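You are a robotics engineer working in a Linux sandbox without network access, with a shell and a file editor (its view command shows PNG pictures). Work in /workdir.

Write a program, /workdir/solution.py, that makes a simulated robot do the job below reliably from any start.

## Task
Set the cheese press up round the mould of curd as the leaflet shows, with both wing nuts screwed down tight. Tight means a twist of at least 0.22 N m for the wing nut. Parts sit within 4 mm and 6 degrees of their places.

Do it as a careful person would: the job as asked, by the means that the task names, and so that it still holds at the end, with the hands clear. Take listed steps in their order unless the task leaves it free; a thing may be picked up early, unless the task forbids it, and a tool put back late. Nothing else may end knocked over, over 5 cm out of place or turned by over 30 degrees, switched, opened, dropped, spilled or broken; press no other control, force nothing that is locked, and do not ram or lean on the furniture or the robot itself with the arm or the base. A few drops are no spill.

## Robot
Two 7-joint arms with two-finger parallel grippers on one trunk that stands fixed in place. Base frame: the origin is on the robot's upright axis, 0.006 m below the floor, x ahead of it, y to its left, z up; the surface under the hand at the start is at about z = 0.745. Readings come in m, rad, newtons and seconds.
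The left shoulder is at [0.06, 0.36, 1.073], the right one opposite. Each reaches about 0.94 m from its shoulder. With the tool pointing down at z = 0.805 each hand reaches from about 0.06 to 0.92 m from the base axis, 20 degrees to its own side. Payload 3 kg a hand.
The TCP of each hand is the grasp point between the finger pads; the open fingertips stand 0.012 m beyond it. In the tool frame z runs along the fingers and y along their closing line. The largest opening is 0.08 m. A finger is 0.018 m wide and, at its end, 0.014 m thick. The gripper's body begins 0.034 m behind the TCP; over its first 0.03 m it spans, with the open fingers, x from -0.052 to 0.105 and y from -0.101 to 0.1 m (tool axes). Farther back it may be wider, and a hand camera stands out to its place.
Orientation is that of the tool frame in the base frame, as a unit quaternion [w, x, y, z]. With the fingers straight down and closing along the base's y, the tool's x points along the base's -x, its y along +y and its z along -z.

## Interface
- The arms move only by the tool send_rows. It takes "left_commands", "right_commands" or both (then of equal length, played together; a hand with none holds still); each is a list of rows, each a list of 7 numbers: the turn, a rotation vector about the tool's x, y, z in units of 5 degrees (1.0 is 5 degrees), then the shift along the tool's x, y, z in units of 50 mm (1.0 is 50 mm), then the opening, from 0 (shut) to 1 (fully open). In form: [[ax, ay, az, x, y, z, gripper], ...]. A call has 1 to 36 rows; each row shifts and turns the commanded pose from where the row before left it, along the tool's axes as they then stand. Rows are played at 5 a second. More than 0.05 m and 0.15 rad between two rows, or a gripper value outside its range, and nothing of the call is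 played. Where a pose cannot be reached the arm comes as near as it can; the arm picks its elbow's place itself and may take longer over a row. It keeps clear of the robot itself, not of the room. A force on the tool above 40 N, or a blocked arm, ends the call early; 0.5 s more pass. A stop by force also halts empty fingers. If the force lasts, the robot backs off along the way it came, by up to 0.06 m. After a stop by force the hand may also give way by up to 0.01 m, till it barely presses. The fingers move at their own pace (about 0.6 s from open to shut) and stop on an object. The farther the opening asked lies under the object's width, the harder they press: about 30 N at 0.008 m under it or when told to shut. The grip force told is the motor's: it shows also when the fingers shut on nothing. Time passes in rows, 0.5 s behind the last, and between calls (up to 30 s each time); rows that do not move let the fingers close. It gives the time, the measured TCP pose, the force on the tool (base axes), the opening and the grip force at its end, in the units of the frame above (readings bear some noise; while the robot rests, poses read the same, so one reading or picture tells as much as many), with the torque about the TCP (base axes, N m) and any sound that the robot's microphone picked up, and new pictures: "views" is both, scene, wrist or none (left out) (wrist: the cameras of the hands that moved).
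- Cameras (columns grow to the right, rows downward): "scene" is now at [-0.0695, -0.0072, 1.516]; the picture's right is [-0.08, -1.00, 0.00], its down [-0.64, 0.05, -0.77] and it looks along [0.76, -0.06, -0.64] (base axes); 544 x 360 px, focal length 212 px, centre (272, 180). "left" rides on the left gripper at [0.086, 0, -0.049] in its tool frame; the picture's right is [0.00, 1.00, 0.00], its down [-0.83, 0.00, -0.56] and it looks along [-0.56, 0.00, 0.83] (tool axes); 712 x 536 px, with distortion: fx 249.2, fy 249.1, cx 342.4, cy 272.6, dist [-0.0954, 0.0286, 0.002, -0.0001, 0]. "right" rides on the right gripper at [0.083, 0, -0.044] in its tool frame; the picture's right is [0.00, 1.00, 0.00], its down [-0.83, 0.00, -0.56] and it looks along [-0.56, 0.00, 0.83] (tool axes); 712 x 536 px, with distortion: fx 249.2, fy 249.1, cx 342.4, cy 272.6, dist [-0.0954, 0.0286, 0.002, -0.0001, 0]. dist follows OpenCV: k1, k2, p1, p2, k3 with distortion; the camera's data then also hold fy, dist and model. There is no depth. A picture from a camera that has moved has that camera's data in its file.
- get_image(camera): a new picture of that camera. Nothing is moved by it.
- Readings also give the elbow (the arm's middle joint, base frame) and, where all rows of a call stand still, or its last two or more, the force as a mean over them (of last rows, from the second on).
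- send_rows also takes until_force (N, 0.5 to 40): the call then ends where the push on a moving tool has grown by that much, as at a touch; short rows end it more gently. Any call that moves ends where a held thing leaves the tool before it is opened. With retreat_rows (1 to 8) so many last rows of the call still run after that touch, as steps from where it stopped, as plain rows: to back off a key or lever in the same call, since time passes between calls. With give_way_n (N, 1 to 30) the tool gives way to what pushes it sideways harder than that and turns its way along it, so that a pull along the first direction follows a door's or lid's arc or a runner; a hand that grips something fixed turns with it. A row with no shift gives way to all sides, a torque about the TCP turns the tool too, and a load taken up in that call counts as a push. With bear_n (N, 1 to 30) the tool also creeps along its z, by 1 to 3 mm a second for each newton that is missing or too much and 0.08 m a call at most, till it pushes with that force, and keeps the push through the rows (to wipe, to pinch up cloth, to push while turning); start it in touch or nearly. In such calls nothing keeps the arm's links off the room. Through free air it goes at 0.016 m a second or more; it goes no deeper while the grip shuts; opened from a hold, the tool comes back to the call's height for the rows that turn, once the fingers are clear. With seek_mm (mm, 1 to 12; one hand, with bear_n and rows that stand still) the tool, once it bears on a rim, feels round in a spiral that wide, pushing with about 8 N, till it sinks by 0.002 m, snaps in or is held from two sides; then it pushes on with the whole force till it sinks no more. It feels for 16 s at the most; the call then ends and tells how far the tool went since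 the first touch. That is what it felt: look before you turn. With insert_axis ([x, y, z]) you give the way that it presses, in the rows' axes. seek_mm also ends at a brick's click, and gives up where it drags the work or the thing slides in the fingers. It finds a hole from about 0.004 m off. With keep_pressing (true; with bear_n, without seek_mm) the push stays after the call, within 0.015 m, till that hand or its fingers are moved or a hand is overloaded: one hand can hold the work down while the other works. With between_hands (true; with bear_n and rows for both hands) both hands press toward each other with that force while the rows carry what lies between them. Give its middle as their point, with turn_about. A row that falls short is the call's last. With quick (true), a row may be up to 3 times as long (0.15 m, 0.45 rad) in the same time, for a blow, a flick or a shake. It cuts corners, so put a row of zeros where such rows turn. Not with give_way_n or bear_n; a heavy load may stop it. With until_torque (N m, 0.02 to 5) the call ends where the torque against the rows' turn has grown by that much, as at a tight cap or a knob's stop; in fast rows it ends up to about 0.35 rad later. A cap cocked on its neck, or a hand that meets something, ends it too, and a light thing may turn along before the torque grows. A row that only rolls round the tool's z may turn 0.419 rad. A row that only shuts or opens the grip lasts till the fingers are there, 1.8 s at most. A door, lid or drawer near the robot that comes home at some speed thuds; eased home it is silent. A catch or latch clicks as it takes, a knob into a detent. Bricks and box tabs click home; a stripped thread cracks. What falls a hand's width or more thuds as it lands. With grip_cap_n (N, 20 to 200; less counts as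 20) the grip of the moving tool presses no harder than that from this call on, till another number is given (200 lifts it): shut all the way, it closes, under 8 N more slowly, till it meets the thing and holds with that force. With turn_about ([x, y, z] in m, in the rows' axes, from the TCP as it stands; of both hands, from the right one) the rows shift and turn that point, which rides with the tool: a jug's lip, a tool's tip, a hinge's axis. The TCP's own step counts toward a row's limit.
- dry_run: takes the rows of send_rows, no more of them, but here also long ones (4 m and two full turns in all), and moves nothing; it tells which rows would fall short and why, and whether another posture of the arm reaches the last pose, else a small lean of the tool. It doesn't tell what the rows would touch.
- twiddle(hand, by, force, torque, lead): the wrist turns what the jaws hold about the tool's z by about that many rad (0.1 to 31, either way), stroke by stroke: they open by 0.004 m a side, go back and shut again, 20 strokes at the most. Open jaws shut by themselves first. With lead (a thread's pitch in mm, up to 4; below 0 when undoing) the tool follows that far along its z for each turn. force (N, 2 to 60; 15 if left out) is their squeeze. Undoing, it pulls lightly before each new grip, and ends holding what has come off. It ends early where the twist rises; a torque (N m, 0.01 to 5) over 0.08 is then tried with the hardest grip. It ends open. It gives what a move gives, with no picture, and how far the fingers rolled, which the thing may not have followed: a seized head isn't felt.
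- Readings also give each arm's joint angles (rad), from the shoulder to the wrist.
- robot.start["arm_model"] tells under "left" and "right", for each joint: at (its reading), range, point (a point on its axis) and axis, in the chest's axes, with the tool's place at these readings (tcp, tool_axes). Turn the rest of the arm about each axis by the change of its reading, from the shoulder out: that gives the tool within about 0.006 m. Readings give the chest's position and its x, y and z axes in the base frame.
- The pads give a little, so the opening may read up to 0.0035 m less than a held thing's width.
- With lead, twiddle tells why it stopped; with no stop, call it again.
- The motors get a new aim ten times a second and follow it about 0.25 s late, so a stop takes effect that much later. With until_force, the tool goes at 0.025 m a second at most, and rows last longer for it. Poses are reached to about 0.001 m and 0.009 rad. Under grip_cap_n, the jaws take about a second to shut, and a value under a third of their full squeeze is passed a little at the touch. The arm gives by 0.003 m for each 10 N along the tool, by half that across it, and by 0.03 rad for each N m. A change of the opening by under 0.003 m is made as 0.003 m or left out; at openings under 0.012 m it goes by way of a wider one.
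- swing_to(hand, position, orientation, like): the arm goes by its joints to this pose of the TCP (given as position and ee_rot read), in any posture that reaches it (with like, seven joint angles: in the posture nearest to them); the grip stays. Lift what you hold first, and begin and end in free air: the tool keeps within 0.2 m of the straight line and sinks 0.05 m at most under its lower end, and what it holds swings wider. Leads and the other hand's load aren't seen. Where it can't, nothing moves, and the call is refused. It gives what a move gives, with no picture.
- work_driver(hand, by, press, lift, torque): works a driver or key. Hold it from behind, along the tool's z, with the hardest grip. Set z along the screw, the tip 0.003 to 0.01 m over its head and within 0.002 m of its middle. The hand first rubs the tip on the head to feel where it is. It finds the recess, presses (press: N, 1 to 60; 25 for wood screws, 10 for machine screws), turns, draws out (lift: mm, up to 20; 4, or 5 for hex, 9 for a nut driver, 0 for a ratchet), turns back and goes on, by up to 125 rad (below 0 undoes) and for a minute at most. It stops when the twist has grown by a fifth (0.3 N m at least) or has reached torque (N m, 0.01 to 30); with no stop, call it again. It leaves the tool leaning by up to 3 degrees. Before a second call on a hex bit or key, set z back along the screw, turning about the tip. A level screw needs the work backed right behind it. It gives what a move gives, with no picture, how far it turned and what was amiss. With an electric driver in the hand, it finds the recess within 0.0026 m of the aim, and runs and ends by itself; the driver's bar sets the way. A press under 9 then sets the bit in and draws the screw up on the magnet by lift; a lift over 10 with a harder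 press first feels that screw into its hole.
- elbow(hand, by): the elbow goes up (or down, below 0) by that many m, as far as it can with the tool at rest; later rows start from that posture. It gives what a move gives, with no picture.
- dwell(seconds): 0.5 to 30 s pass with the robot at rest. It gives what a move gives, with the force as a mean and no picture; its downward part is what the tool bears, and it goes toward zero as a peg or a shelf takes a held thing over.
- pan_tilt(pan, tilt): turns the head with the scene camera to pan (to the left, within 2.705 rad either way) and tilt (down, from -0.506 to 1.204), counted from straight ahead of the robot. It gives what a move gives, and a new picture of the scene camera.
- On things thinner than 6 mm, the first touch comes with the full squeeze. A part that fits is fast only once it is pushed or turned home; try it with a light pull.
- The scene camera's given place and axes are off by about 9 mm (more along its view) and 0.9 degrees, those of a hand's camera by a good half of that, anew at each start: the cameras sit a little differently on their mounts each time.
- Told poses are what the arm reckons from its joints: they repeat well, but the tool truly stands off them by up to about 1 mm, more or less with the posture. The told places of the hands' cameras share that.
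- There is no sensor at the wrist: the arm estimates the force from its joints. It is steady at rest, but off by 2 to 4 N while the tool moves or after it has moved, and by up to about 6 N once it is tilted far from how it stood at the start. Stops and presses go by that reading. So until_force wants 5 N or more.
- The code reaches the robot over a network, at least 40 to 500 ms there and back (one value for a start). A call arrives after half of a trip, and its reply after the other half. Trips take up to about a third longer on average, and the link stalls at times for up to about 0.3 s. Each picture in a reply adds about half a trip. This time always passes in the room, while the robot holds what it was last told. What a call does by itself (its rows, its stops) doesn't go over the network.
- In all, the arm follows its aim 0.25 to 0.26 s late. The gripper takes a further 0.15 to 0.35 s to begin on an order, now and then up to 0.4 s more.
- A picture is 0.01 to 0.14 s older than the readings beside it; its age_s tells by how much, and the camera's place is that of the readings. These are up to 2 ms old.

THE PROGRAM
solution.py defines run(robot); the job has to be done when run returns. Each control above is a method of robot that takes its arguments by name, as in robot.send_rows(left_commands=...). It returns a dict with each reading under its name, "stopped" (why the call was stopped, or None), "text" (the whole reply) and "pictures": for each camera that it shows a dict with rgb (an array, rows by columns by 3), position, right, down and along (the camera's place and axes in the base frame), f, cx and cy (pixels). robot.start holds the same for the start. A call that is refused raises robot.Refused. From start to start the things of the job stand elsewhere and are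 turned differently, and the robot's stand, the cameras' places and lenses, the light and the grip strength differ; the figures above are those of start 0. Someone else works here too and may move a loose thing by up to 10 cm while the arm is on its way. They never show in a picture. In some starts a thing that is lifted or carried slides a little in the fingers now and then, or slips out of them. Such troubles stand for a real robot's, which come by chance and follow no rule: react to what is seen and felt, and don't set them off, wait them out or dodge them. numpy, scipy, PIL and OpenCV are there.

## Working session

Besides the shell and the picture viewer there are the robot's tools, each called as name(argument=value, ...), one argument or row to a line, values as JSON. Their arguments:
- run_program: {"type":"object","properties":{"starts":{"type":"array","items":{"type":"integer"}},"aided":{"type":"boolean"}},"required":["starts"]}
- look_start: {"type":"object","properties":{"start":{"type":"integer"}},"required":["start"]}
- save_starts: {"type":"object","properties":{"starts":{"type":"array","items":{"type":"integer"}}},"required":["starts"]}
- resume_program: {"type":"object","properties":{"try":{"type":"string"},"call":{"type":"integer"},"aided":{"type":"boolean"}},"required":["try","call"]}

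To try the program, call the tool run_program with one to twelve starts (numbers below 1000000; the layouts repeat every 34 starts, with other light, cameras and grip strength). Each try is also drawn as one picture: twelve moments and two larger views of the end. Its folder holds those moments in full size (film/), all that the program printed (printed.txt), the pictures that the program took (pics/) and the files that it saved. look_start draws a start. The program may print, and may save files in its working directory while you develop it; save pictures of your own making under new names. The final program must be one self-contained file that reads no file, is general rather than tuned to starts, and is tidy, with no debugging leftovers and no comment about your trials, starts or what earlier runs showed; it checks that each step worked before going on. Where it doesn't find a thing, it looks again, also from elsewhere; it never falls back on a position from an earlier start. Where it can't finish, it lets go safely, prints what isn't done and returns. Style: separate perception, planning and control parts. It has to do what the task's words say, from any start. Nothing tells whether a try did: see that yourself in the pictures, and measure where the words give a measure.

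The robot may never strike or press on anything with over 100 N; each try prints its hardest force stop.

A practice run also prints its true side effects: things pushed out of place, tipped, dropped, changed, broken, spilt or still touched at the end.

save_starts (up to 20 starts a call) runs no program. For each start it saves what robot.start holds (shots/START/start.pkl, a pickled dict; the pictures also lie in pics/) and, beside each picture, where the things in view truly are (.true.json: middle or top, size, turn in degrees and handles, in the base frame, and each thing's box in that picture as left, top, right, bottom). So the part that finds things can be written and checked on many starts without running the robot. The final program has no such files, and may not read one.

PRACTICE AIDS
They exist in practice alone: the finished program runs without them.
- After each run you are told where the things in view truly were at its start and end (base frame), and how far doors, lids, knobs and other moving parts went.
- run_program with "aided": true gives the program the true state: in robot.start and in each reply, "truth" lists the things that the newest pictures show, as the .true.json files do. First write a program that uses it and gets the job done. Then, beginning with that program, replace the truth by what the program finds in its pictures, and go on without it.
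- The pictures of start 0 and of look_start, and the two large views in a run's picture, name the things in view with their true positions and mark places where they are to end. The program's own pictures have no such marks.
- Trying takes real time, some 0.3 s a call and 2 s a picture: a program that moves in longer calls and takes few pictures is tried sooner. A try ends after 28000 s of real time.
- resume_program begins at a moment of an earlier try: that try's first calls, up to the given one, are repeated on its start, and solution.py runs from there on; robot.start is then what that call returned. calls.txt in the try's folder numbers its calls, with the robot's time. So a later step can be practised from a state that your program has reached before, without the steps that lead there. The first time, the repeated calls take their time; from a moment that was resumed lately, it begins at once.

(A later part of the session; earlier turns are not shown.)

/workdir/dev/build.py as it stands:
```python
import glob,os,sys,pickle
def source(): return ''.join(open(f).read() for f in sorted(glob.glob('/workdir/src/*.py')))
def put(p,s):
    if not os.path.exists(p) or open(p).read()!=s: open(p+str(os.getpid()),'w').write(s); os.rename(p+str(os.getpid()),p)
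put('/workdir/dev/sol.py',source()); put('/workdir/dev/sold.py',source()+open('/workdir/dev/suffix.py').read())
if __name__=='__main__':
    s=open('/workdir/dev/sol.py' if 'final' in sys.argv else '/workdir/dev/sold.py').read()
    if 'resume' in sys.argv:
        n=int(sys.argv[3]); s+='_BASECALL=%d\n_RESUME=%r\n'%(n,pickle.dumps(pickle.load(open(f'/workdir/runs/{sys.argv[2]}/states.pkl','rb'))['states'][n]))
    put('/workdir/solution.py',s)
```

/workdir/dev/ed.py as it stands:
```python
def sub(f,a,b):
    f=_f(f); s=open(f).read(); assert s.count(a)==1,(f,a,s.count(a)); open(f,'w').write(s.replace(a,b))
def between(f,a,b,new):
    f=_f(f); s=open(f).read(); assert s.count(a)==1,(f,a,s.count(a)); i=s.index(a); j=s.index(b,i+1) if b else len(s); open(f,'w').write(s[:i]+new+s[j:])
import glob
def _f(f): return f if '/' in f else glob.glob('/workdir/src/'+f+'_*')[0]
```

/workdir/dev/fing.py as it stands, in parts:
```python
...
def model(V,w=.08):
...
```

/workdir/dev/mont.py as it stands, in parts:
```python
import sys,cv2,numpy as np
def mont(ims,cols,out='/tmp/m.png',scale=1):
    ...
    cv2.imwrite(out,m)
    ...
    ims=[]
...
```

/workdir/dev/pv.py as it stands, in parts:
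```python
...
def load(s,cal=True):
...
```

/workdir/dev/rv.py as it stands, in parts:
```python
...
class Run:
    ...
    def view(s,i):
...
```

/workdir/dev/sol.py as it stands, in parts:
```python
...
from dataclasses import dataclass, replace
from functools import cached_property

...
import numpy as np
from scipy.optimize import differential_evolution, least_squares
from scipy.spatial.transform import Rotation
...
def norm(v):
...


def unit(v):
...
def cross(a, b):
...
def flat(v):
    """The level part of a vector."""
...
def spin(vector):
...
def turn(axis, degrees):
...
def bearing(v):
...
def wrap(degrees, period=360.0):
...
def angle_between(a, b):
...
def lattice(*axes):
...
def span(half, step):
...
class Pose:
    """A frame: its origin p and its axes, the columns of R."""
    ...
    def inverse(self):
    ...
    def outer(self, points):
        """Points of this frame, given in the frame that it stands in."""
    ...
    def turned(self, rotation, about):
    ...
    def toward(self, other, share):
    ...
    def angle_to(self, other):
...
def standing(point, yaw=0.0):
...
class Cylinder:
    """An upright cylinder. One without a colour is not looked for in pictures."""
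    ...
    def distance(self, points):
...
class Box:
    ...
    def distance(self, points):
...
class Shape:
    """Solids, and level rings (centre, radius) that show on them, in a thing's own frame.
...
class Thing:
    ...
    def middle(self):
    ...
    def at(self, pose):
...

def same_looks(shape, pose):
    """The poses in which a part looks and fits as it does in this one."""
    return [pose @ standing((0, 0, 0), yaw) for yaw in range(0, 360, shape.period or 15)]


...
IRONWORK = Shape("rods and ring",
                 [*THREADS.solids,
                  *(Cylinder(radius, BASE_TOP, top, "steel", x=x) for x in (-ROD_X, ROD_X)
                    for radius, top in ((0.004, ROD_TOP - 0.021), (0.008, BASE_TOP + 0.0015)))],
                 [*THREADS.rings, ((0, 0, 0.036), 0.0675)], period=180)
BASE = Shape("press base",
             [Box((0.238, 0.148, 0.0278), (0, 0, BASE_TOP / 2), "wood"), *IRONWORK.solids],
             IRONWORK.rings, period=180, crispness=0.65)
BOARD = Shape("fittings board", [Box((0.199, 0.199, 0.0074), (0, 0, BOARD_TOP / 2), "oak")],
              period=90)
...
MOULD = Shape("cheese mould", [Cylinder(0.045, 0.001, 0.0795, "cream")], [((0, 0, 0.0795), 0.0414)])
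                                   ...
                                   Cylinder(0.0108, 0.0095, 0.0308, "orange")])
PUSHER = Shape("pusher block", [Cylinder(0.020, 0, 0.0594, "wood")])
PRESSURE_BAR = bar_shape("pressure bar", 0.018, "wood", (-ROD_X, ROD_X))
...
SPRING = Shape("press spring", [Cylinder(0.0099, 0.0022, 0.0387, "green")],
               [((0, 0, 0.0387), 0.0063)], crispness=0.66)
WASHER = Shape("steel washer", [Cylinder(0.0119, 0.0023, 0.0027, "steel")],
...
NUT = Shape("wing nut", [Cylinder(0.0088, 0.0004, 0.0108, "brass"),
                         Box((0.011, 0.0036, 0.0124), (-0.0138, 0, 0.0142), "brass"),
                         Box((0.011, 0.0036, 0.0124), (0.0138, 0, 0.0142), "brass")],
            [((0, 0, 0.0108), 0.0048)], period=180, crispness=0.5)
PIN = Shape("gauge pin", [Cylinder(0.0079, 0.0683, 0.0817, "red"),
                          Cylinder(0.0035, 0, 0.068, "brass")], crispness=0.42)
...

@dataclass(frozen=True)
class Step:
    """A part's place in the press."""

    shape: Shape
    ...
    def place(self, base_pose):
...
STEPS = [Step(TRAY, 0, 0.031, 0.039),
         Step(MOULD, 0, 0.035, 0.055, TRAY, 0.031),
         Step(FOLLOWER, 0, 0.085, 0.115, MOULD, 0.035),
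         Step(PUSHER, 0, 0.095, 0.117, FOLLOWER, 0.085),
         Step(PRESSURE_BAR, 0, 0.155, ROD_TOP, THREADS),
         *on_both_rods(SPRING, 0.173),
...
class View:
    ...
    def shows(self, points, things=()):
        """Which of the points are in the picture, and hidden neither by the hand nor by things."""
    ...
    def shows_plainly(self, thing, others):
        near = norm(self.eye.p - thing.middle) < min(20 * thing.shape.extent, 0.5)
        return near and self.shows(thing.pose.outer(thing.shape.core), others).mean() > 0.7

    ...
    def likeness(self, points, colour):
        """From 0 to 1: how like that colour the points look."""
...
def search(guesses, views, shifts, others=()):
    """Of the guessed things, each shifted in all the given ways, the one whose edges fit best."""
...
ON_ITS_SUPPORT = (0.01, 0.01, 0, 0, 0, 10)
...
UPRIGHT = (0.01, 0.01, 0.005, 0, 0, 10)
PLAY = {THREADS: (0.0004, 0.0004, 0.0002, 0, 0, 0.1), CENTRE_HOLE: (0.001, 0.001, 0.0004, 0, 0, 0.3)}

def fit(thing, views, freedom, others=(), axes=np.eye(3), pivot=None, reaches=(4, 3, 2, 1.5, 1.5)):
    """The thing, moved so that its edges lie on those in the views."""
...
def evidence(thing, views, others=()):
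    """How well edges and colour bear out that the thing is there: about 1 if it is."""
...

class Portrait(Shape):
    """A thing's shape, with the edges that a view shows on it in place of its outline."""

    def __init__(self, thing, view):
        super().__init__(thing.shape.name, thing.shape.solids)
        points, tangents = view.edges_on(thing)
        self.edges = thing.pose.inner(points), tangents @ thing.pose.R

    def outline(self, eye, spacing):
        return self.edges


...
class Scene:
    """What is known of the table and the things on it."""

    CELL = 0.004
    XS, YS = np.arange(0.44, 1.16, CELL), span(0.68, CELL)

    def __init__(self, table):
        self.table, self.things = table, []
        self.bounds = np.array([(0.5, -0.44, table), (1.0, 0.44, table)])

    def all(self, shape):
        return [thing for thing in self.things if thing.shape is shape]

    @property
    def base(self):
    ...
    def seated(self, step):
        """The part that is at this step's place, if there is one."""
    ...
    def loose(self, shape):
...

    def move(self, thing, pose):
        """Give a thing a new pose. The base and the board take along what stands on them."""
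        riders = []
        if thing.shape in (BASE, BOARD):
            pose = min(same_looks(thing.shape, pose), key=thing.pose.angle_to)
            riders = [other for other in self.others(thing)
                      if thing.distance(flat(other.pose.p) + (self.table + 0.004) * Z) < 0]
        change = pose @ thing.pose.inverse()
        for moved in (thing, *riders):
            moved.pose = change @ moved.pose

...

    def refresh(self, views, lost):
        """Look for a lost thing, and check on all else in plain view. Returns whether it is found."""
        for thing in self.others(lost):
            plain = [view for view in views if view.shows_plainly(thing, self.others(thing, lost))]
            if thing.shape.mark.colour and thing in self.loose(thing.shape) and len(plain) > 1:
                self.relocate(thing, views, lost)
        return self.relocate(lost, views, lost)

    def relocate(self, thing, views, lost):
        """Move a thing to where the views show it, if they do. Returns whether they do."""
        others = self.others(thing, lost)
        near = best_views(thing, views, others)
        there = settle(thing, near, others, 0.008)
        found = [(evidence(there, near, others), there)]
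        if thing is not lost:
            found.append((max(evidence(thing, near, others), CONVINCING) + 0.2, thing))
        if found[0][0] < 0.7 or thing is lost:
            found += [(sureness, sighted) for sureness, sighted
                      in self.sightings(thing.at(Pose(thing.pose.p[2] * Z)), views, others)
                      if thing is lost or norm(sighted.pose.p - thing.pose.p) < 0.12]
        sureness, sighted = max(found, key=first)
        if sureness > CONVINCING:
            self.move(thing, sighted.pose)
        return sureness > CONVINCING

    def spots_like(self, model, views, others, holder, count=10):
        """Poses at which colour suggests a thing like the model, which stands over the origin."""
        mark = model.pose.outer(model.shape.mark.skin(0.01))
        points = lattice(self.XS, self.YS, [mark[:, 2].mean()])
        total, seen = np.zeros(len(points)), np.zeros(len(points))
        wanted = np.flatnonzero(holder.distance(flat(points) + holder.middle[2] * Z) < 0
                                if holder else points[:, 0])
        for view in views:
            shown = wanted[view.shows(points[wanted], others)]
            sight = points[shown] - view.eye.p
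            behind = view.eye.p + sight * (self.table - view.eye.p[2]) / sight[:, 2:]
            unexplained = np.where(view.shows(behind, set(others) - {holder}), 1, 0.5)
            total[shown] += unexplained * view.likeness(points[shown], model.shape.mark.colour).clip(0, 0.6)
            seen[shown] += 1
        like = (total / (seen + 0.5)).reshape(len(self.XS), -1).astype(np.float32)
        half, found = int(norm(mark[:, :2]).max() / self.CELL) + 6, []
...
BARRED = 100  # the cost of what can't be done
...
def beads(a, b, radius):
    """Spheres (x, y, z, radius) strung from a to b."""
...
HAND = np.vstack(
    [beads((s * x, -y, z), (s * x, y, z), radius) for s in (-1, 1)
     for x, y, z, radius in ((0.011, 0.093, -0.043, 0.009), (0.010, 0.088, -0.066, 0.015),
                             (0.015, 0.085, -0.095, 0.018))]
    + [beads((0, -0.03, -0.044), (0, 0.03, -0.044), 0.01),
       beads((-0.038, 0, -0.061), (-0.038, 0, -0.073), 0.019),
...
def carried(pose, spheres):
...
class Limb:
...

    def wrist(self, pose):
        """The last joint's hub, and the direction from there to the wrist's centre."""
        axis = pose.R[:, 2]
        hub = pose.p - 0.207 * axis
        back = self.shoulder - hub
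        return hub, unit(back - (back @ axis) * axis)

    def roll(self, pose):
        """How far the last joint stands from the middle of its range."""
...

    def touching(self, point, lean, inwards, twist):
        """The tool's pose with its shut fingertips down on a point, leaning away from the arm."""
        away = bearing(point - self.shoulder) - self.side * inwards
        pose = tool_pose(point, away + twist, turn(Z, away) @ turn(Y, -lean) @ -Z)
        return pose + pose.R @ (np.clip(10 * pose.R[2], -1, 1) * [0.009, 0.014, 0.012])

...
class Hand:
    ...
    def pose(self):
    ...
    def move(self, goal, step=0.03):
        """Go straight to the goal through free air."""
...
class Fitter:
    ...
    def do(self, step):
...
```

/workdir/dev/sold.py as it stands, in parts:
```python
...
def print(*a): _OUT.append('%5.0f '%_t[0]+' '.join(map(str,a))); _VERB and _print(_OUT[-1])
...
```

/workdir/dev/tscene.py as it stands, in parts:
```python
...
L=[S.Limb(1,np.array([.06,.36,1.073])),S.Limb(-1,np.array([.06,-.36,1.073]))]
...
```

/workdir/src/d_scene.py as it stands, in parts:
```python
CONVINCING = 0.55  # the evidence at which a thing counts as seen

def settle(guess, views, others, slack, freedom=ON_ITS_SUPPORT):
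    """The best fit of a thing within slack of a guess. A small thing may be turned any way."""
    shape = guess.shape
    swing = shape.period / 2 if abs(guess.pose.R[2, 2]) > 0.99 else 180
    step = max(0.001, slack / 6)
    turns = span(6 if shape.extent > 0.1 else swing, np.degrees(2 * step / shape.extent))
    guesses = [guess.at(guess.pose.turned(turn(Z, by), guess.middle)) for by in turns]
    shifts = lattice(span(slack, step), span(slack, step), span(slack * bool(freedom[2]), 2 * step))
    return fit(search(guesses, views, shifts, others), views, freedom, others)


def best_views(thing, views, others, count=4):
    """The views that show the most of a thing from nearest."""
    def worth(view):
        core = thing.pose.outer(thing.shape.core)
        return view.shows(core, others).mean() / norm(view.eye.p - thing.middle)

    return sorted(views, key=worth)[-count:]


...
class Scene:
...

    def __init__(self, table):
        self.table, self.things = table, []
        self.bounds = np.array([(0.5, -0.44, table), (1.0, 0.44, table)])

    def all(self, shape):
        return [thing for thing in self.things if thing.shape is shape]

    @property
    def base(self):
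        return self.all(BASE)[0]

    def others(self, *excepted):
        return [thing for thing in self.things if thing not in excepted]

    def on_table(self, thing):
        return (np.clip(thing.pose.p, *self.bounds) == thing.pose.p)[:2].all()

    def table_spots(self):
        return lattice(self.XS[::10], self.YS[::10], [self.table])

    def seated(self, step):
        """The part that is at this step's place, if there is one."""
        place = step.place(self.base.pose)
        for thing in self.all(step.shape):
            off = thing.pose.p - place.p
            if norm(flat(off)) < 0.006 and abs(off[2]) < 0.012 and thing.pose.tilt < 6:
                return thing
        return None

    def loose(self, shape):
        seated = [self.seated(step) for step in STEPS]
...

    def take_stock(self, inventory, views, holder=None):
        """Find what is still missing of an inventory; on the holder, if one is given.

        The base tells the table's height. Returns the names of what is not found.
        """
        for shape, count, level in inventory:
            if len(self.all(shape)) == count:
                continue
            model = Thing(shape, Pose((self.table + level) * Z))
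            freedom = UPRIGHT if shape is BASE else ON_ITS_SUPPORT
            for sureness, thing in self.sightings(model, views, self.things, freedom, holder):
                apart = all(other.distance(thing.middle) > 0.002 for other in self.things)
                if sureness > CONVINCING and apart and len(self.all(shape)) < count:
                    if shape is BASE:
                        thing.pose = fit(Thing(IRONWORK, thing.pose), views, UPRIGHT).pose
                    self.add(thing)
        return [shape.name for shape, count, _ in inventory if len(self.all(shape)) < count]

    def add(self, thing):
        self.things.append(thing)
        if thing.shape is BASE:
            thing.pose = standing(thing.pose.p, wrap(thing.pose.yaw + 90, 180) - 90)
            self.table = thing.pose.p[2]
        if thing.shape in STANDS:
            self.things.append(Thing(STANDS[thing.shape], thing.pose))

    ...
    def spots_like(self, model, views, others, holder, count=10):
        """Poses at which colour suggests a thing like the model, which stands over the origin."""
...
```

```bash
cd /workdir/dev; ./lg 021_start14 | tail -12; for s in 5 13; do echo == $s; W=150 ./lg 021_start$s | grep -v 'homed' | awk '/Looking|install (pus|fol)/{c++} c>=1' | head -42; done
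```

```text
    return self.f(x, *self.args)
           ~~~~~~^^^^^^^^^^^^^^^
  File "solution.py", line 1372, in <lambda>
    best = differential_evolution(lambda choice: drag_for(choice).cost,
                                                 ~~~~~~~~^^^^^^^^
  File "solution.py", line 1369, in drag_for
    cost += lean / 200 - np.tanh(min(rooms[-1], 0) / ROOMY) + strain % BARRED / 10
            ^^^^
NameError: name 'lean' is not defined. Did you mean: 'len'?

  215 real 377 s, cpu 41 s
== 5
  147 == install follower disc 0 call 85
  147  take L (0.0, 0.0) lean 0 cost 0.5 twist -30
  156   measure follower disc [27] (0.6 0.1 0.0) -0.1° ev 1.05  T (0.3 0.2 1.0) 
  158   measure follower disc [28] (-0.3 -0.0 0.0) -0.1° ev 1.00  T (-0.1 0.2 1.0) 
  164   shut 0.021 39.9
  164   hold [29] (0.2 0.0 -0.0) -0.0° ag 0.83>0.84  T (0.0 0.3 0.8) 
  176   hold [30] (0.0 0.0 -0.0) 0.0° ag 0.72>0.72  T (-0.3 0.9 0.8) 
  178   hold [31] (-0.0 -0.0 -0.0) -0.0° ag 0.72>0.72  T (-0.7 0.5 1.4) 
  178   measure cheese mould [30, 31] (0.1 -0.1 -0.4) -0.0° ev 0.90  T (-0.1 0.2 0.5) 
  184   hold [32] (0.0 -0.0 -0.0) -0.0° ag 0.72>0.72  T (-0.4 0.6 0.4) 
  184   entered True (0.8 0.3 -9.3) lean 0.0
  186   lowered True (0.9 0.3 0.9)
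  189   measure follower disc [33] (-0.1 0.1 0.0) 0.0° ev 1.00  T (-0.3 -0.4 0.5) 
  189 == install pusher block 0 call 113
  189  take L (0.0, 0.0) lean 0 cost 0.2 twist -45
  197   measure pusher block [34] (0.4 -0.3 0.0) -0.0° ev 1.07  T (-0.4 -0.0 1.0) 
  199   measure pusher block [35] (-0.2 0.1 0.0) -0.0° ev 0.97  T (-0.6 0.1 1.0) 
  206   shut 0.04 40.3
  206   hold [36] (-0.7 0.0 0.0) 0.0° ag 0.70>0.75  T (0.1 -0.6 0.4) 
  211    # send_rows ['stopped in row 3 (left hand): the held thing left the tool; the commanded pose is now the measured one']
  211 Looking again: the pusher block has left the fingers.
  252   relocate pusher block False (0.0 0.0 0.0) 0°  T (0.3 0.6 78.8) 
  272   relocate pusher block False (0.0 0.0 0.0) 0°  T (0.3 0.6 78.8) 
  272 == install pusher block 0 call 161
  272  take L (0.0, 0.0) lean 0 cost 0.2 twist -43
  279 Looking again: the pusher block is not where it was expected.
  318   relocate pusher block False (0.0 0.0 0.0) 0°  T (0.3 0.6 78.8) 
  336   relocate pusher block False (0.0 0.0 0.0) 0°  T (0.3 0.6 78.8) 
  336 == install pusher block 0 call 199
  336  take L (0.0, 0.0) lean 0 cost 0.2 twist -43
  343 Looking again: the pusher block is not where it was expected.
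  382   relocate pusher block False (0.0 0.0 0.0) 0°  T (0.3 0.6 78.8) 
  399   relocate pusher block False (0.0 0.0 0.0) 0°  T (0.3 0.6 78.8) 
  399 == install pusher block 0 call 237
  399  take L (0.0, 0.0) lean 0 cost 0.2 twist -43
  406 Looking again: the pusher block is not where it was expected.
  445   relocate pusher block False (0.0 0.0 0.0) 0°  T (0.3 0.6 78.8) 
  464   relocate pusher block False (0.0 0.0 0.0) 0°  T (0.3 0.6 78.8) 
  464 == install pusher block 0 call 275
  464  take L (0.0, 0.0) lean 0 cost 0.2 twist -43
  470 Looking again: the pusher block is not where it was expected.
  509   relocate pusher block False (0.0 0.0 0.0) 0°  T (0.3 0.6 78.8) 
== 13
  143 == install follower disc 0 call 85
  143  take L (0.0, 0.0) lean 0 cost 0.4 twist -45
  151   measure follower disc [27] (0.2 -0.9 0.0) -0.0° ev 1.10  T (-0.2 -0.3 -0.3) 
  152   measure follower disc [28] (-0.1 0.3 0.0) 0.0° ev 1.02  T (-0.3 0.0 -0.3) 
  158   shut 0.021 27.8
  158   hold [29] (0.0 -0.0 0.0) 0.0° ag 0.84>0.84  T (-0.9 0.1 -0.3) 
  162    # send_rows ['stopped in row 4 (left hand): the held thing left the tool; the commanded pose is now the measured one']
  162 Looking again: the follower disc has left the fingers.
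  203   relocate follower disc False (0.0 0.0 0.0) 0°  T (1.5 3.0 88.3) 
  222   relocate follower disc False (0.0 0.0 0.0) 0°  T (1.5 3.0 88.3) 
  222 == install follower disc 0 call 133
  222  take L (0.0, 0.0) lean 0 cost 0.4 twist -45
  226 Looking again: the follower disc is not where it was expected.
  265   relocate follower disc False (0.0 0.0 0.0) 0°  T (1.5 3.0 88.3) 
  284   relocate follower disc False (0.0 0.0 0.0) 0°  T (1.5 3.0 88.3) 
  284 == install follower disc 0 call 169
  284  take L (0.0, 0.0) lean 0 cost 0.4 twist -45
  288 Looking again: the follower disc is not where it was expected.
  327   relocate follower disc False (0.0 0.0 0.0) 0°  T (1.5 3.0 88.3) 
  347   relocate follower disc False (0.0 0.0 0.0) 0°  T (1.5 3.0 88.3) 
  347 == install follower disc 0 call 205
  347  take L (0.0, 0.0) lean 0 cost 0.4 twist -45
  352 Looking again: the follower disc is not where it was expected.
  391   relocate follower disc False (0.0 0.0 0.0) 0°  T (1.5 3.0 88.3) 
  413   relocate follower disc False (0.0 0.0 0.0) 0°  T (1.5 3.0 88.3) 
  413 == install follower disc 0 call 241
  413  take L (0.0, 0.0) lean 0 cost 0.4 twist -45
  418 Looking again: the follower disc is not where it was expected.
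  458   relocate follower disc False (0.0 0.0 0.0) 0°  T (1.5 3.0 88.3) 
  479   relocate follower disc False (0.0 0.0 0.0) 0°  T (1.5 3.0 88.3) 
  479 == install follower disc 0 call 277
  479  take L (0.0, 0.0) lean 0 cost 0.4 twist -45
  484 ", line 1982, in f
    r=o(*a,**k)
  File "solution.py", line 1816, in install
    hand = self.take(thing, self.bring_within_reach(thing, seat))
  File "solution.py", line 1982, in f
    r=o(*a,**k)
  File "solution.py", line 1714, in take
    self.grip(hand, thing, plan.grasp)
    ~~~~~~~~~^^^^^^^^^^^^^^^^^^^^^^^^^
  File "solution.py", line 1722, in grip
```

```bash
cd /workdir/dev && python -m pyflakes --version; python -m pylint --version; python -m ruff --version; cat > lint.py <<'E'
"undefined names, unused top-level names / methods, long lines"
import ast,builtins,symtable,sys,re,build
def lint(src,full=True):
    top=symtable.symtable(src,'s','exec'); G={s.get_name() for s in top.get_symbols() if s.is_assigned() or s.is_imported() or s.is_namespace()}
    def walk(t):
        for s in t.get_symbols():
            n=s.get_name()
            if s.is_global() and s.is_referenced() and n not in G and not hasattr(builtins,n): print('UNDEFINED',n,'in',t.get_name(),t.get_lineno())
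            if full and t.get_type()=='function' and s.is_local() and not s.is_referenced() and n not in('_','self') and not n.startswith('.') and not any(n in [x.get_name() for x in c.get_symbols() if x.is_free()] for c in t.get_children()): print('unused local',n,'in',t.get_name())
        for c in t.get_children(): walk(c)
    walk(top)
    if not full: return
    T=ast.parse(src); defs={n.name for n in ast.walk(T) if isinstance(n,(ast.FunctionDef,ast.ClassDef))}|G
    for d in sorted(defs):
        if len(re.findall(r'\b'+d+r'\b',src))<2 and not d.startswith('__') and d!='run': print('unused',d)
    stored=defs|{n.attr for n in ast.walk(T) if isinstance(n,ast.Attribute) and isinstance(n.ctx,ast.Store)}|{n.id for c in ast.walk(T) if isinstance(c,ast.ClassDef) for b in c.body if isinstance(b,(ast.Assign,ast.AnnAssign)) for n in ast.walk(b) if isinstance(n,ast.Name)}
    import numpy as np,cv2,itertools,heapq; from scipy.spatial.transform import Rotation
    for n in ast.walk(T):
        if isinstance(n,ast.Attribute) and n.attr not in stored and not any(hasattr(m,n.attr) for m in (np,np.ndarray,np.linalg,np.random,np.random.Generator,cv2,itertools,heapq,Rotation,list,dict,str,set)) and n.attr not in('x','pt','queryIdx','trainIdx','knnMatch','detectAndCompute','start','Refused','get_image','equations','simplices','vertices'): print('ATTR?',n.attr,n.lineno)
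    if 'long' in sys.argv:
        for i,l in enumerate(src.split('\n')):
            if len(l)>100: print('long',i+1,len(l),l.strip()[:60])
lint(build.source()); lint(open('sold.py').read(),False)
E
python lint.py; python - <<'E'
from ed import *
sub('e','cost += lean / 200 -','cost += choice[0] / 200 -')
E
for s in 1 3 6 7 8 9 10 11 12 14; do echo == $s; W=140 ./lg 021_start$s | grep 'Looking\|relocate\|#\|False\|touch' | head -8; done
```

```text
unused local axis in corner_pairs
unused local signs in corner_pairs
unused local eye in edges
unused local spacing in edges
unused local spacing in skin
unused local points in distance
unused local spacing in outline
unused local pose in same_looks
unused local shape in on_both_rods
unused local level in on_both_rods
unused local doubled in edge_votes
unused local others in search
unused local thing in agreement
unused local others in agreement
unused local core in evidence
unused local eye in outline
unused local spacing in outline
unused local shape in all
unused local excepted in others
unused local seated in loose
unused local yaws in free_places
unused local room in sighting_poses
unused local straight in detours
UNDEFINED lean in drag_for 1356
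unused local limb in survey_poses
unused local shift in survey_poses
unused local views in survey
unused local offset in slide
unused toward
UNDEFINED lean in drag_for 1356
== 1
== 3
   80 Looking again: the whey tray is not where it was expected.
  126   relocate whey tray True (58.0 -26.1 0.0) -0°  T (-0.6 -0.3 0.1) 
  144   relocate whey tray True (0.9 0.0 0.0) -0°  T (0.3 -0.2 0.1) 
== 6
== 7
== 8
== 9
== 10
  109 Looking again: the cheese mould is not where it was expected.
  147   relocate cheese mould True (52.7 37.6 0.0) 0°  T (0.1 -0.8 0.1) 
  161   relocate cheese mould True (0.3 0.6 0.0) -0°  T (0.4 -0.3 0.1) 
== 11
== 12
== 14
python3.13: No module named pyflakes
python3.13: No module named pylint
python3.13: No module named ruff
```

```bash
cd /workdir/dev && sed -i '/unused local/d' lint.py && python - <<'E'
from ed import *
between('a','    def toward(','    def angle_to(','')
E
python lint.py; cat > rolltest.py <<'E'
from rv import *
from tscene import L as LB
Z=S.Z
def model2(l,P):
    axis=P.R[:,2]; hub=P.p-.207*axis; elbow=l.shoulder+[.15,0,.28]
    for _ in range(3):
        b=elbow-hub; back=S.unit(b-(b@axis)*axis); w=hub+.088*back; line=w-l.shoulder
        along=(l.UPPER_ARM**2-l.FOREARM**2+line@line)/(2*S.norm(line)); line=S.unit(line); up=S.unit(Z-line[2]*line)
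        e=l.shoulder+along*line+np.sqrt(max(l.UPPER_ARM**2-along**2,0))*up
        f=S.unit(e-w); n=S.unit(up-(up@f)*f); elbow=e+0.0844*n*SG
    return back,e
rows=[]
for d in sorted(glob.glob('/workdir/runs/01[3-9]*')):
  try: L=pickle.load(open(d+'/log.pkl','rb'))
  except: continue
  last={}
  for n,k,x in L:
    if 'left_elbow' not in x: continue
    for h,l in zip(('left','right'),LB):
        w,a,b,c=x[h+'_ee_rot']; P=S.Pose(x[h+'_position'],S.Rotation.from_quat([a,b,c,w]).as_matrix())
        if 180-P.tilt<28 or (h in last and last[h].angle_to(P)<15): continue
        last[h]=P; q=np.degrees(x[h+'_joint angles']); o=[]
        for SG in (1,-1):
            back,e=model2(l,P); o.append(S.wrap(S.bearing(back@P.R)+45*l.side))
        print(d[-10:],h[0],'tilt %.0f az %.0f'%(180-P.tilt,S.wrap(S.bearing(P.R[:,2])-S.bearing(P.p-l.shoulder))),'q3,5,6,7',q[[2,4,5,6]].round(),'roll %.0f m2 %.0f %.0f'%(l.roll(P),*o),'elbow err %.0f'%(1000*S.norm(e-x[h+'_elbow'])))
E
python rolltest.py | awk '{k=$2 $4 $6} !(k in s){s[k];print}' | head -50
```

```text
013_start1 l tilt 37 az -71 q3,5,6,7 [ 2. 43. 55. 85.] roll 153 m2 130 145 elbow err 2
013_start2 l tilt 33 az -75 q3,5,6,7 [ 9. 32. 59. 59.] roll 120 m2 101 114 elbow err 10
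013_start2 l tilt 43 az -78 q3,5,6,7 [ 9. 43. 58. 76.] roll 140 m2 119 135 elbow err 11
013_start3 r tilt 37 az 86 q3,5,6,7 [ 5. 33. 72. 81.] roll -136 m2 -125 -138 elbow err 2
013_start3 r tilt 36 az 83 q3,5,6,7 [ 9. 33. 61. 63.] roll -121 m2 -105 -118 elbow err 9
013_start3 r tilt 32 az 87 q3,5,6,7 [  36.   -2.   58. -113.] roll 69 m2 83 71 elbow err 68
013_start3 r tilt 31 az 84 q3,5,6,7 [  42.   -8.   50. -137.] roll 96 m2 114 102 elbow err 105
015_start0 l tilt 45 az -75 q3,5,6,7 [12. 43. 64. 76.] roll 143 m2 118 134 elbow err 16
015_start0 l tilt 35 az -52 q3,5,6,7 [ 29.  31.  26. -62.] roll 3 m2 -31 -10 elbow err 65
015_start0 l tilt 45 az 18 q3,5,6,7 [ -39.  -24.   -9. -127.] roll -104 m2 -34 -84 elbow err 98
015_start0 l tilt 38 az -15 q3,5,6,7 [  24.  -20.   11. -134.] roll -102 m2 -124 -105 elbow err 62
015_start0 r tilt 32 az 49 q3,5,6,7 [ 19.  23.  39. -70.] roll 12 m2 32 18 elbow err 32
015_start2 l tilt 38 az -69 q3,5,6,7 [10. 38. 54. 63.] roll 128 m2 105 120 elbow err 13
015_start2 l tilt 48 az -71 q3,5,6,7 [12. 50. 52. 77.] roll 145 m2 119 137 elbow err 18
015_start4 l tilt 30 az -71 q3,5,6,7 [ 24.   9.  54. -51.] roll -2 m2 -15 -3 elbow err 36
015_start5 r tilt 40 az 64 q3,5,6,7 [ 8. 43. 48. 61.] roll -124 m2 -104 -121 elbow err 5
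015_start5 r tilt 28 az -45 q3,5,6,7 [  26.  -36.   57. -113.] roll 88 m2 73 82 elbow err 35
017_start0 l tilt 45 az -76 q3,5,6,7 [12. 43. 65. 76.] roll 143 m2 119 134 elbow err 16
017_start0 l tilt 35 az -53 q3,5,6,7 [ 29.  31.  26. -62.] roll 3 m2 -30 -10 elbow err 64
017_start0 r tilt 35 az 46 q3,5,6,7 [ 71.   2.  29. -54.] roll 8 m2 37 21 elbow err 123
017_start2 l tilt 34 az -76 q3,5,6,7 [ 8. 32. 61. 59.] roll 120 m2 102 114 elbow err 9
017_start2 l tilt 43 az -77 q3,5,6,7 [ 8. 44. 57. 77.] roll 140 m2 119 135 elbow err 9
017_start4 l tilt 31 az -67 q3,5,6,7 [  37.   -3.   41. -115.] roll -71 m2 -91 -77 elbow err 89
019_start0 l tilt 60 az -0 q3,5,6,7 [ -43.  164.   25. -175.] roll -0 m2 179 174 elbow err 166
019_start0 l tilt 40 az 19 q3,5,6,7 [-32.  76.  -1. -76.] roll 34 m2 103 53 elbow err 159
019_start0 l tilt 60 az 0 q3,5,6,7 [ -62.  160.   32. -145.] roll 0 m2 179 173 elbow err 272
019_start0 l tilt 40 az -20 q3,5,6,7 [-40. 108.  32. -98.] roll 10 m2 -59 -9 elbow err 127
```

```bash
cd /workdir/dev && cp -r ../src /workdir/data/src_021 && python - <<'E'
from ed import *
# ---------- geometry / shapes
sub('a','''    @property
    def skin(self):
        return self.pose.outer(self.shape.skin)
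''','''    @property
    def skin(self):
        return self.pose.outer(self.shape.skin)

    @property
    def core(self):
        return self.pose.outer(self.shape.core)

    @property
    def lowest(self):
        return self.skin[:, 2].min()

    @property
    def fallen(self):
        return self.pose.tilt > 55
''')
sub('a','''def same_looks(''','''def posed(shape, attitude):
    """A thing in some attitude that rests on the origin, with its mark straight above it."""
    thing = Thing(shape, Pose(R=attitude))
    return thing.at(thing.pose + (-flat(thing.core.mean(0)) - thing.lowest * Z))


def same_looks(''')
sub('b','''PUSHER = Shape("pusher block", [Cylinder(0.020, 0, 0.0594, "wood")])''','''PUSHER = Shape("pusher block", [Cylinder(0.020, 0, 0.0594, "wood")], [((0, 0, 0), 0.0125)])''')
sub('b','''               [((0, 0, 0.0387), 0.0063)], crispness=0.66)''','''               [((0, 0, level), 0.0063) for level in (0.0022, 0.0387)], crispness=0.66)''')
sub('b','''

@dataclass(frozen=True)
class Step:''','''
# The attitudes in which a part may come to rest when it has fallen over.
ON_ITS_SIDE = turn(X, 90)
FALLS = {**dict.fromkeys((MOULD, PUSHER, SPRING, PIN), [ON_ITS_SIDE]),
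         NUT: [turn(X, 126), *(ON_ITS_SIDE @ turn(Z, roll) for roll in (-20, 0, 20))]}


@dataclass(frozen=True)
class Step:''')
# ---------- vision
sub('c','self.shows(thing.pose.outer(thing.shape.core), others)','self.shows(thing.core, others)')
sub('c','''    core = thing.pose.outer(thing.shape.core)
    likes = [view.likeness(core[view.shows(core, others)], thing.shape.mark.colour) for view in views]
''','''    core, mark = thing.core, thing.shape.mark
    likes = [view.likeness(core[view.shows(core, others)], mark.colour) for view in views]
''')
sub('c','PLAY = {','ASKEW = (0.01, 0.01, 0.0007, 3, 3, 10)\nPLAY = {')
# ---------- scene
between('d','def settle(','def best_views(','''def settle(guess, views, others, slack, freedom=ON_ITS_SUPPORT, swing=0):
    """The best fit of a thing within slack of a guess, and turned by up to swing from it.

    A small thing that stands upright may always be turned any way.
    """
    shape, step, pivot = guess.shape, max(0.001, slack / 6), guess.core.mean(0)
    swing = swing or (6 if shape.extent > 0.1 or guess.fallen else shape.period / 2)
    guesses = [guess.at(guess.pose.turned(turn(Z, by), pivot))
               for by in span(swing, np.degrees(2 * step / shape.extent))]
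    shifts = lattice(span(slack, step), span(slack, step), span(slack * (freedom is UPRIGHT), 2 * step))
    return fit(search(guesses, views, shifts, others), views, freedom, others)


''')
sub('d','''        core = thing.pose.outer(thing.shape.core)
        return view.shows(core, others).mean()''','''        return view.shows(thing.core, others).mean()''')
between('d','''    def take_stock(''','''    def add(''','''    def heights(self, points, things):
        """The level of what lies highest over each of the points."""
        eye = (self.table + 1000) * Z
        rays = unit(flat(points) + self.table * Z - eye)
        depth = np.min([thing.depth(eye, rays, 0) for thing in things], axis=0)
        return np.maximum(eye[2] + depth * rays[:, 2], self.table)

    def resting(self, thing, others):
        """The thing, let down and tipped till it rests on what is under it."""
        for _ in range(2):
            arms = np.c_[np.ones(len(thing.skin)), (thing.skin - thing.middle)[:, :2]]
            gaps = thing.skin[:, 2] - self.heights(thing.skin, others)
            rise, a, b = linprog([1, 0, 0], -arms, gaps, bounds=[(-2, 2), (-0.3, 0.3), (-0.3, 0.3)]).x
            thing = thing.at(thing.pose.turned(spin((b, -a, 0)), thing.middle) + rise * Z)
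        return thing.at(thing.pose @ Pose(thing.shape.skin[:, 2].min() * (not thing.fallen) * Z))

    def take_stock(self, inventory, views, holder=None):
        """Find what is still missing of an inventory; on the holder, if one is given.

        The base tells the table's height. Returns the names of what is not found.
        """
        for shape, count, level in inventory:
            if len(self.all(shape)) == count:
                continue
            ground = lattice(self.XS, self.YS, [self.table + level])
            if holder:
                ground[holder.distance(flat(ground) + holder.middle[2] * Z) > 0] = np.nan
            found = [self.sighting(guess, views, self.things, UPRIGHT if shape is BASE else ON_ITS_SUPPORT)
                     for guess in self.spots_like(Thing(shape, Pose()), ground, views, self.things)]
            for sureness, thing in sorted(found, key=first, reverse=True):
                apart = all(other.distance(thing.middle) > 0.002 for other in self.things)
                if sureness > CONVINCING and apart and len(self.all(shape)) < count:
                    if shape is BASE:
                        thing.pose = fit(Thing(IRONWORK, thing.pose), views, UPRIGHT).pose
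                    self.add(thing)
        return [shape.name for shape, count, _ in inventory if len(self.all(shape)) < count]

''')
sub('a','import differential_evolution, least_squares','import differential_evolution, least_squares, linprog')
E
grep -n "holder" ../src/d_scene.py; cat t2.py; python - <<'E'
from rv import *
R=Run('017_start4'); print([t for t in R.imgs[-1]['truth'] if 'bar' in t['name']])
E
```

```text
138:    def take_stock(self, inventory, views, holder=None):
139:        """Find what is still missing of an inventory; on the holder, if one is given.
147:            if holder:
148:                ground[holder.distance(flat(ground) + holder.middle[2] * Z) > 0] = np.nan
198:    def spots_like(self, model, views, others, holder, count=10):
203:        wanted = np.flatnonzero(holder.distance(flat(points) + holder.middle[2] * Z) < 0
204:                                if holder else points[:, 0])
209:            unexplained = np.where(view.shows(behind, set(others) - {holder}), 1, 0.5)
229:    def sightings(self, model, views, others, freedom=ON_ITS_SUPPORT, holder=None):
232:        for pose in self.spots_like(model, views, others, holder):
from pv import *
o0=S.Scene.sightings
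def sg(self,m,*a,**k): f=o0(self,m,*a,**k); self.log.append((m.shape,f)); return f
S.Scene.sightings=sg
for s in map(int,sys.argv[1:]):
    V,M,T=load(s); sc=S.Scene(.74); sc.log=[]; t0=time.time(); SV=[v for v in V if v.tag=='survey']; miss=sc.take_stock(S.LARGE_THINGS,SV)+sc.take_stock(S.FITTINGS,[V[11]]+V[18:],sc.all(S.BOARD)[0])
    print(s,'%.0fs'%(time.time()-t0),miss,'dT %.1f'%(1000*(sc.table-min(t.pose.p[2] for t in T))),end=' ')
    for sh,f in sc.log:
        o=[];bad=0
        for q,t in f:
            c=min((x for x in T if x.shape is sh),key=lambda x:S.norm(x.pose.p-t.pose.p));e=S.norm((c.pose.p-t.pose.p)[:2])*1000;a=S.wrap(t.pose.yaw-c.pose.yaw,sh.period) if sh.period else 0
            if t in sc.things: o.append('%d'%(100*q)+('/%.0fmm'%e if e>2.5 else '')+('/%.0f°'%a if abs(a)>3 else ''))
            elif e>10: bad=max(bad,q)
            elif sh.name in miss: o.append('LOW%.2f'%q)
        print(sh.name.split()[-1][:3],*o,'(%d)'%(100*bad),end=' ')
    print(flush=True)
[{'name': 'pressure bar', 'centre': [0.672, 0.032, 0.907], 'size': [0.22, 0.036, 0.018], 'yaw': -87.0, 'tilt': 0, 'foot_top_z': [0.898, 0.916]}, {'name': 'top bar', 'centre': [0.84, -0.399, 0.752], 'size': [0.22, 0.036, 0.016], 'yaw': -90.0, 'tilt': 0, 'foot_top_z': [0.744, 0.76]}]
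```

```bash
cd /workdir/dev && python - <<'E'
from ed import *
sub('d','''            ground = lattice(self.XS, self.YS, [self.table + level])
            if holder:
                ground[holder.distance(flat(ground) + holder.middle[2] * Z) > 0] = np.nan
            found = [self.sighting(guess, views, self.things, UPRIGHT if shape is BASE else ON_ITS_SUPPORT)
                     for guess in self.spots_like(Thing(shape, Pose()), ground, views, self.things)]
            for sureness, thing in sorted(found, key=first, reverse=True):
                apart = all(other.distance(thing.middle) > 0.002 for other in self.things)
                if sureness > CONVINCING and apart and len(self.all(shape)) < count:
''','''            ground = self.GRID + (self.table + level) * Z
            wanted = holder.distance(self.GRID + holder.middle[2] * Z) < 0 if holder else True
            freedom = UPRIGHT if shape is BASE else ON_ITS_SUPPORT
            found = [sighting(guess, views, self.things, freedom) for guess
                     in self.spots_like(Thing(shape, Pose()), ground, wanted, views, self.things)]
            for sureness, thing in sorted(found, key=first, reverse=True):
                if sureness > CONVINCING and apart(thing, self.things) and len(self.all(shape)) < count:
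''')
sub('d','''    XS, YS = np.arange(0.44, 1.16, CELL), span(0.68, CELL)
''','''    XS, YS = np.arange(0.44, 1.16, CELL), span(0.68, CELL)
    GRID = lattice(XS, YS, [0])
''')
sub('d','''class Portrait(''','''def sighting(guess, views, others, freedom):
    """The evidence for a thing near a rough guess, and that thing."""
    thing = settle(guess, best_views(guess, views, others), others, 0.014, freedom, 180 * guess.fallen)
    return evidence(thing, best_views(thing, views, others), others), thing


def apart(thing, others):
    return all(other.distance(thing.core.mean(0)) > 0.0005 for other in others)


class Portrait(''')
between('d','''    def refresh(''',None,'''    def refresh(self, views, lost):
        """Check on all that is in plain view, and look for a lost thing. Returns if that is found."""
        for thing in self.others(lost):
            others = self.others(thing, lost)
            plain = [view for view in views if view.shows_plainly(thing, others)]
            if thing.shape.mark.colour and thing in self.loose(thing.shape) and len(plain) > 1:
                sureness = evidence(thing, best_views(thing, plain, others), others)
                if sureness < CONVINCING:
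                    self.relocate(thing, views, others, 0.12, CONVINCING + 0.2)
        return self.relocate(lost, views, self.others(lost), 1.0, CONVINCING)

    def relocate(self, thing, views, others, radius, needed):
        """Move a thing to where the views show it within a radius, if they do. Returns if they do."""
        best = needed, None
        for guess in self.whereabouts(thing, views, others, radius):
            freedom = ASKEW if guess.pose.tilt > 2 else ON_ITS_SUPPORT
            sureness, seen = sighting(guess, views, others, freedom)
            sureness -= 0.3 * norm(flat(seen.middle - thing.middle)) + 0.05 * (freedom is ASKEW)
            if sureness > best[0] and apart(seen, [o for o in others if o.shape is thing.shape]):
                best = sureness, seen
        if best[1]:
            self.move(thing, best[1].pose)
        return bool(best[1])

    def whereabouts(self, thing, views, others, radius):
        """Guesses at how a thing lies that may have been moved or dropped."""
        yield thing
        for step in STEPS:
            if step.shape is thing.shape and not self.seated(step):
                yield thing.at(step.place(self.base.pose))
        ground = self.GRID + self.heights(self.GRID, others)[:, None] * Z
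        wanted = norm(self.GRID - flat(thing.middle)) < radius
        spots = [thing]
        for attitude in (np.eye(3), *FALLS.get(thing.shape, ())):
            spots += self.spots_like(posed(thing.shape, attitude), ground, wanted, views, others, 6)
        for spot in spots:
            ways = {}
            for shift in lattice([-0.01, 0.01, 0], [-0.01, 0.01, 0], [0]):
                rested = self.resting(spot.at(spot.pose + shift), others)
                ways[round((rested.middle[2] - self.table) / 0.003)] = rested.at(rested.pose + -shift)
            yield from ways.values()

    def spots_like(self, model, ground, wanted, views, others, count=10):
        """Where, on the wanted cells of the ground, colour suggests a thing like the model."""
        mark = model.pose.outer(model.shape.mark.skin(0.01))
        points = ground + mark[:, 2].mean() * Z
        total, seen = np.zeros(len(points)), np.zeros(len(points))
        wanted = np.flatnonzero(np.broadcast_to(wanted, len(points)))
        for view in views:
            shown = wanted[view.shows(points[wanted], others)]
            sight = points[shown] - view.eye.p
            behind = points[shown] - sight * mark[:, 2].mean() / np.minimum(sight[:, 2:], -0.01)
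            unexplained = np.where(view.shows(behind, others), 1, 0.5)
            total[shown] += unexplained * view.likeness(points[shown], model.shape.mark.colour).clip(0, 0.6)
            seen[shown] += 1
        like = (total / (seen + 0.5)).reshape(len(self.XS), -1).astype(np.float32)
        half, found = int(norm(mark[:, :2]).max() / self.CELL) + 6, []
        for yaw in np.arange(0, 180 if model.fallen else model.shape.period or 1, min(30, 180 / half)):
            corners = (mark @ turn(Z, yaw).T)[:, 1::-1] / self.CELL + half
            inside = np.zeros((2 * half + 1, 2 * half + 1), np.float32)
            cv2.fillConvexPoly(inside, cv2.convexHull(np.round(corners).astype(np.int32)), 1)
            around = cv2.dilate(inside, np.ones((7, 7))) - inside
            score = cv2.filter2D(like, -1, inside / inside.sum() - 0.7 * around / around.sum())
            peaks = np.flatnonzero((score == cv2.dilate(score, np.ones((7, 7)))) & (score > 0.015))
            found += [(score.flat[i], ground[i], yaw) for i in peaks]
        chosen = []
        for _, point, yaw in sorted(found, key=first, reverse=True):
            if len(chosen) < count and all(norm(point - pose.p) > 0.02 for pose in chosen):
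                chosen.append(standing(point, yaw))
        return [model.at(pose @ model.pose) for pose in chosen]


''')
E
```

```text
(no output)
```

```bash
cd /workdir/dev && python - <<'E'
from ed import *
between('d','''    def move(self''','''    def heights(''','''    def riders(self, thing):
        """What stands on the base or on the board, and goes along with it."""
        return [other for other in self.others(thing) if thing.shape in (BASE, BOARD)
                and thing.distance(flat(other.pose.p) + (self.table + 0.004) * Z) < 0]

    def move(self, thing, pose):
        if thing.shape in (BASE, BOARD):
            pose = min(same_looks(thing.shape, pose), key=thing.pose.angle_to)
        change = pose @ thing.pose.inverse()
        for moved in (thing, *self.riders(thing)):
            moved.pose = change @ moved.pose

''')
sub('d','''            others = self.others(thing, lost)
            plain = [view for view in views if view.shows_plainly(thing, others)]
            if thing.shape.mark.colour and thing in self.loose(thing.shape) and len(plain) > 1:
                sureness = evidence(thing, best_views(thing, plain, others), others)
                if sureness < CONVINCING:
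                    self.relocate(thing, views, others, 0.12, CONVINCING + 0.2)
        return self.relocate(lost, views, self.others(lost), 1.0, CONVINCING)

    def relocate(self, thing, views, others, radius, needed):
        """Move a thing to where the views show it within a radius, if they do. Returns if they do."""
        best = needed, None
''','''            others = self.others(thing, lost)
            plain = [view for view in views if view.shows_plainly(thing, others)]
            if (thing.shape.mark.colour and thing in self.loose(thing.shape) and len(plain) > 1
                    and evidence(thing, best_views(thing, plain, others), others) < CONVINCING):
                self.relocate(thing, views, lost)
        return self.relocate(lost, views, lost)

    def relocate(self, thing, views, lost):
        """Move a thing to where the views show it, if they do. Returns whether they do."""
        others = self.others(thing, lost, *self.riders(thing))
        radius, best = (1.0, (CONVINCING, None)) if thing is lost else (0.12, (CONVINCING + 0.2, None))
''')
# ---------- planning: the arm
between('e','''    def wrist(self, pose):''','''    def touching(''','''    @lru_cache(maxsize=8)
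    def posture(self, pose):
        """The last joint's hub, the wrist's centre, the elbow, and the forearm's axis."""
        axis = pose.R[:, 2]
        hub = pose.p - 0.207 * axis
        forearm = unit(hub - self.shoulder) - 0.6 * Z
        for _ in range(2):
            wrist = hub - 0.088 * unit(forearm - (forearm @ axis) * axis)
            length = norm(wrist - self.shoulder)
            line = (wrist - self.shoulder) / length
            down = unit(line[2] * line - Z)
            dip = np.arccos(min((self.FOREARM ** 2 + length ** 2 - self.UPPER_ARM ** 2)
                                / (2 * self.FOREARM * length), 1))
            forearm = np.cos(dip + 0.21) * line + np.sin(dip + 0.21) * down
        return hub, wrist, wrist - self.FOREARM * (np.cos(dip) * line + np.sin(dip) * down), forearm

    def roll(self, pose):
        """How far the last joint stands from the middle of its range."""
        return wrap(bearing(-self.posture(pose)[3] @ pose.R) + 45 * self.side)

    def strain(self, pose):
        """Zero for an easy pose, more towards the joints' limits, BARRED beyond them."""
        _, wrist, _, forearm = self.posture(pose)
        line, axis = wrist - self.shoulder, pose.R[:, 2]
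        swing = angle_between(cross(axis, forearm), cross(line, Z))
        spare = np.array([(self.STRETCH - norm(line)) / 0.02, (norm(line) - 0.3) / 0.05,
                          (self.ROLL - abs(self.roll(pose))) / 30, (100 - swing) / 30,
                          (angle_between(forearm, axis) - 5) / 15])
        return np.maximum(1 - spare, 0).sum() + BARRED * (spare.min() < 0)

    def body(self, pose):
        """Spheres round the forearm, the wrist and the hand, without the fingers."""
        hub, wrist, elbow, _ = self.posture(pose)
        fork = wrist + 0.075 * self.side * unit(cross(wrist - hub, pose.R[:, 2]))
        return np.vstack([carried(pose, HAND), beads(hub, wrist, 0.066), beads(wrist, elbow, 0.07),
                          beads(fork, (wrist + elbow) / 2, 0.068)])

''')
sub('a','from functools import cached_property','from functools import cached_property, lru_cache')
E
cat > rolltest.py <<'E'
from rv import *
from tscene import L as LB
rows=[]
for d in sorted(glob.glob('/workdir/runs/01[3-9]*')+glob.glob('/workdir/runs/02[1-9]*')):
  try: L=pickle.load(open(d+'/log.pkl','rb'))
  except: continue
  last={}
  for n,k,x in L:
    if 'left_elbow' not in x: continue
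    for h,l in zip(('left','right'),LB):
        w,a,b,c=x[h+'_ee_rot']; P=S.Pose(x[h+'_position'],S.Rotation.from_quat([a,b,c,w]).as_matrix())
        if (h in last and last[h].angle_to(P)<10 and S.norm(last[h].p-P.p)<.03): continue
        last[h]=P; q=np.degrees(x[h+'_joint angles']); hub,wr,el,f=l.posture(P)
        rows.append([180-P.tilt,q[2],S.wrap(l.roll(P)-l.side*(q[6]+43)),S.angle_between(f,P.R[:,2])-q[5],1000*S.norm(el-x[h+'_elbow']),l.strain(P),q[3],1000*S.norm(wr-l.shoulder)])
r=np.array(rows); print(L[0][2]['arm_model']['left']['range'])
for lo,hi in ((0,5),(5,25),(25,70)):
    m=(r[:,0]>=lo)&(r[:,0]<hi)&(abs(r[:,1])<25); print(lo,m.sum(),np.percentile(r[m][:,2:5],[2,50,98],axis=0).T.round().tolist())
print(r[r[:,5]>50].round())
E
python rolltest.py
```

```text
[[-2.86234, 2.86234], [-1.72788, 1.72788], [-2.86234, 2.86234], [0.10472, 3.03687], [-2.86234, 2.86234], [-0.57596, 3.12414], [-3.64774, 2.07694]]
0 2435 [[-7.0, -1.0, 7.0], [-2.0, -0.0, 0.0], [1.0, 17.0, 49.0]]
5 157 [[-13.0, -1.0, 11.0], [-4.0, 0.0, 3.0], [1.0, 27.0, 55.0]]
25 51 [[-33.0, -0.0, 5.0], [-2.0, 2.0, 5.0], [1.0, 16.0, 75.0]]
[[ 15.  17.  -2.   1.  12. 101.  40. 715.]
 [ 45. -33.   2.  28.  60. 101. 125. 578.]
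 [  0.  53. -17.  -6. 113. 101.  94. 593.]
 [  0.  55. -18.  -7. 119. 101.  94. 593.]
 [  0.  57. -16.  -6. 112. 101.  91. 604.]
 [ 60. -43. -48.  -5. 162. 105. 100. 586.]
 [ 60. -56. -69.  -9. 238. 105.  99. 594.]
 [  1.  96. -35. -24. 230. 102.  93. 589.]
 [  1.  93. -34. -22. 220. 102.  90. 600.]
 [ 60. -62. -78. -12. 268. 105. 103. 586.]
 [ 60. -61. -77. -10. 269. 105. 101. 592.]
 [  0.   8.  -0.  -0.   6. 101.  38. 716.]]
```

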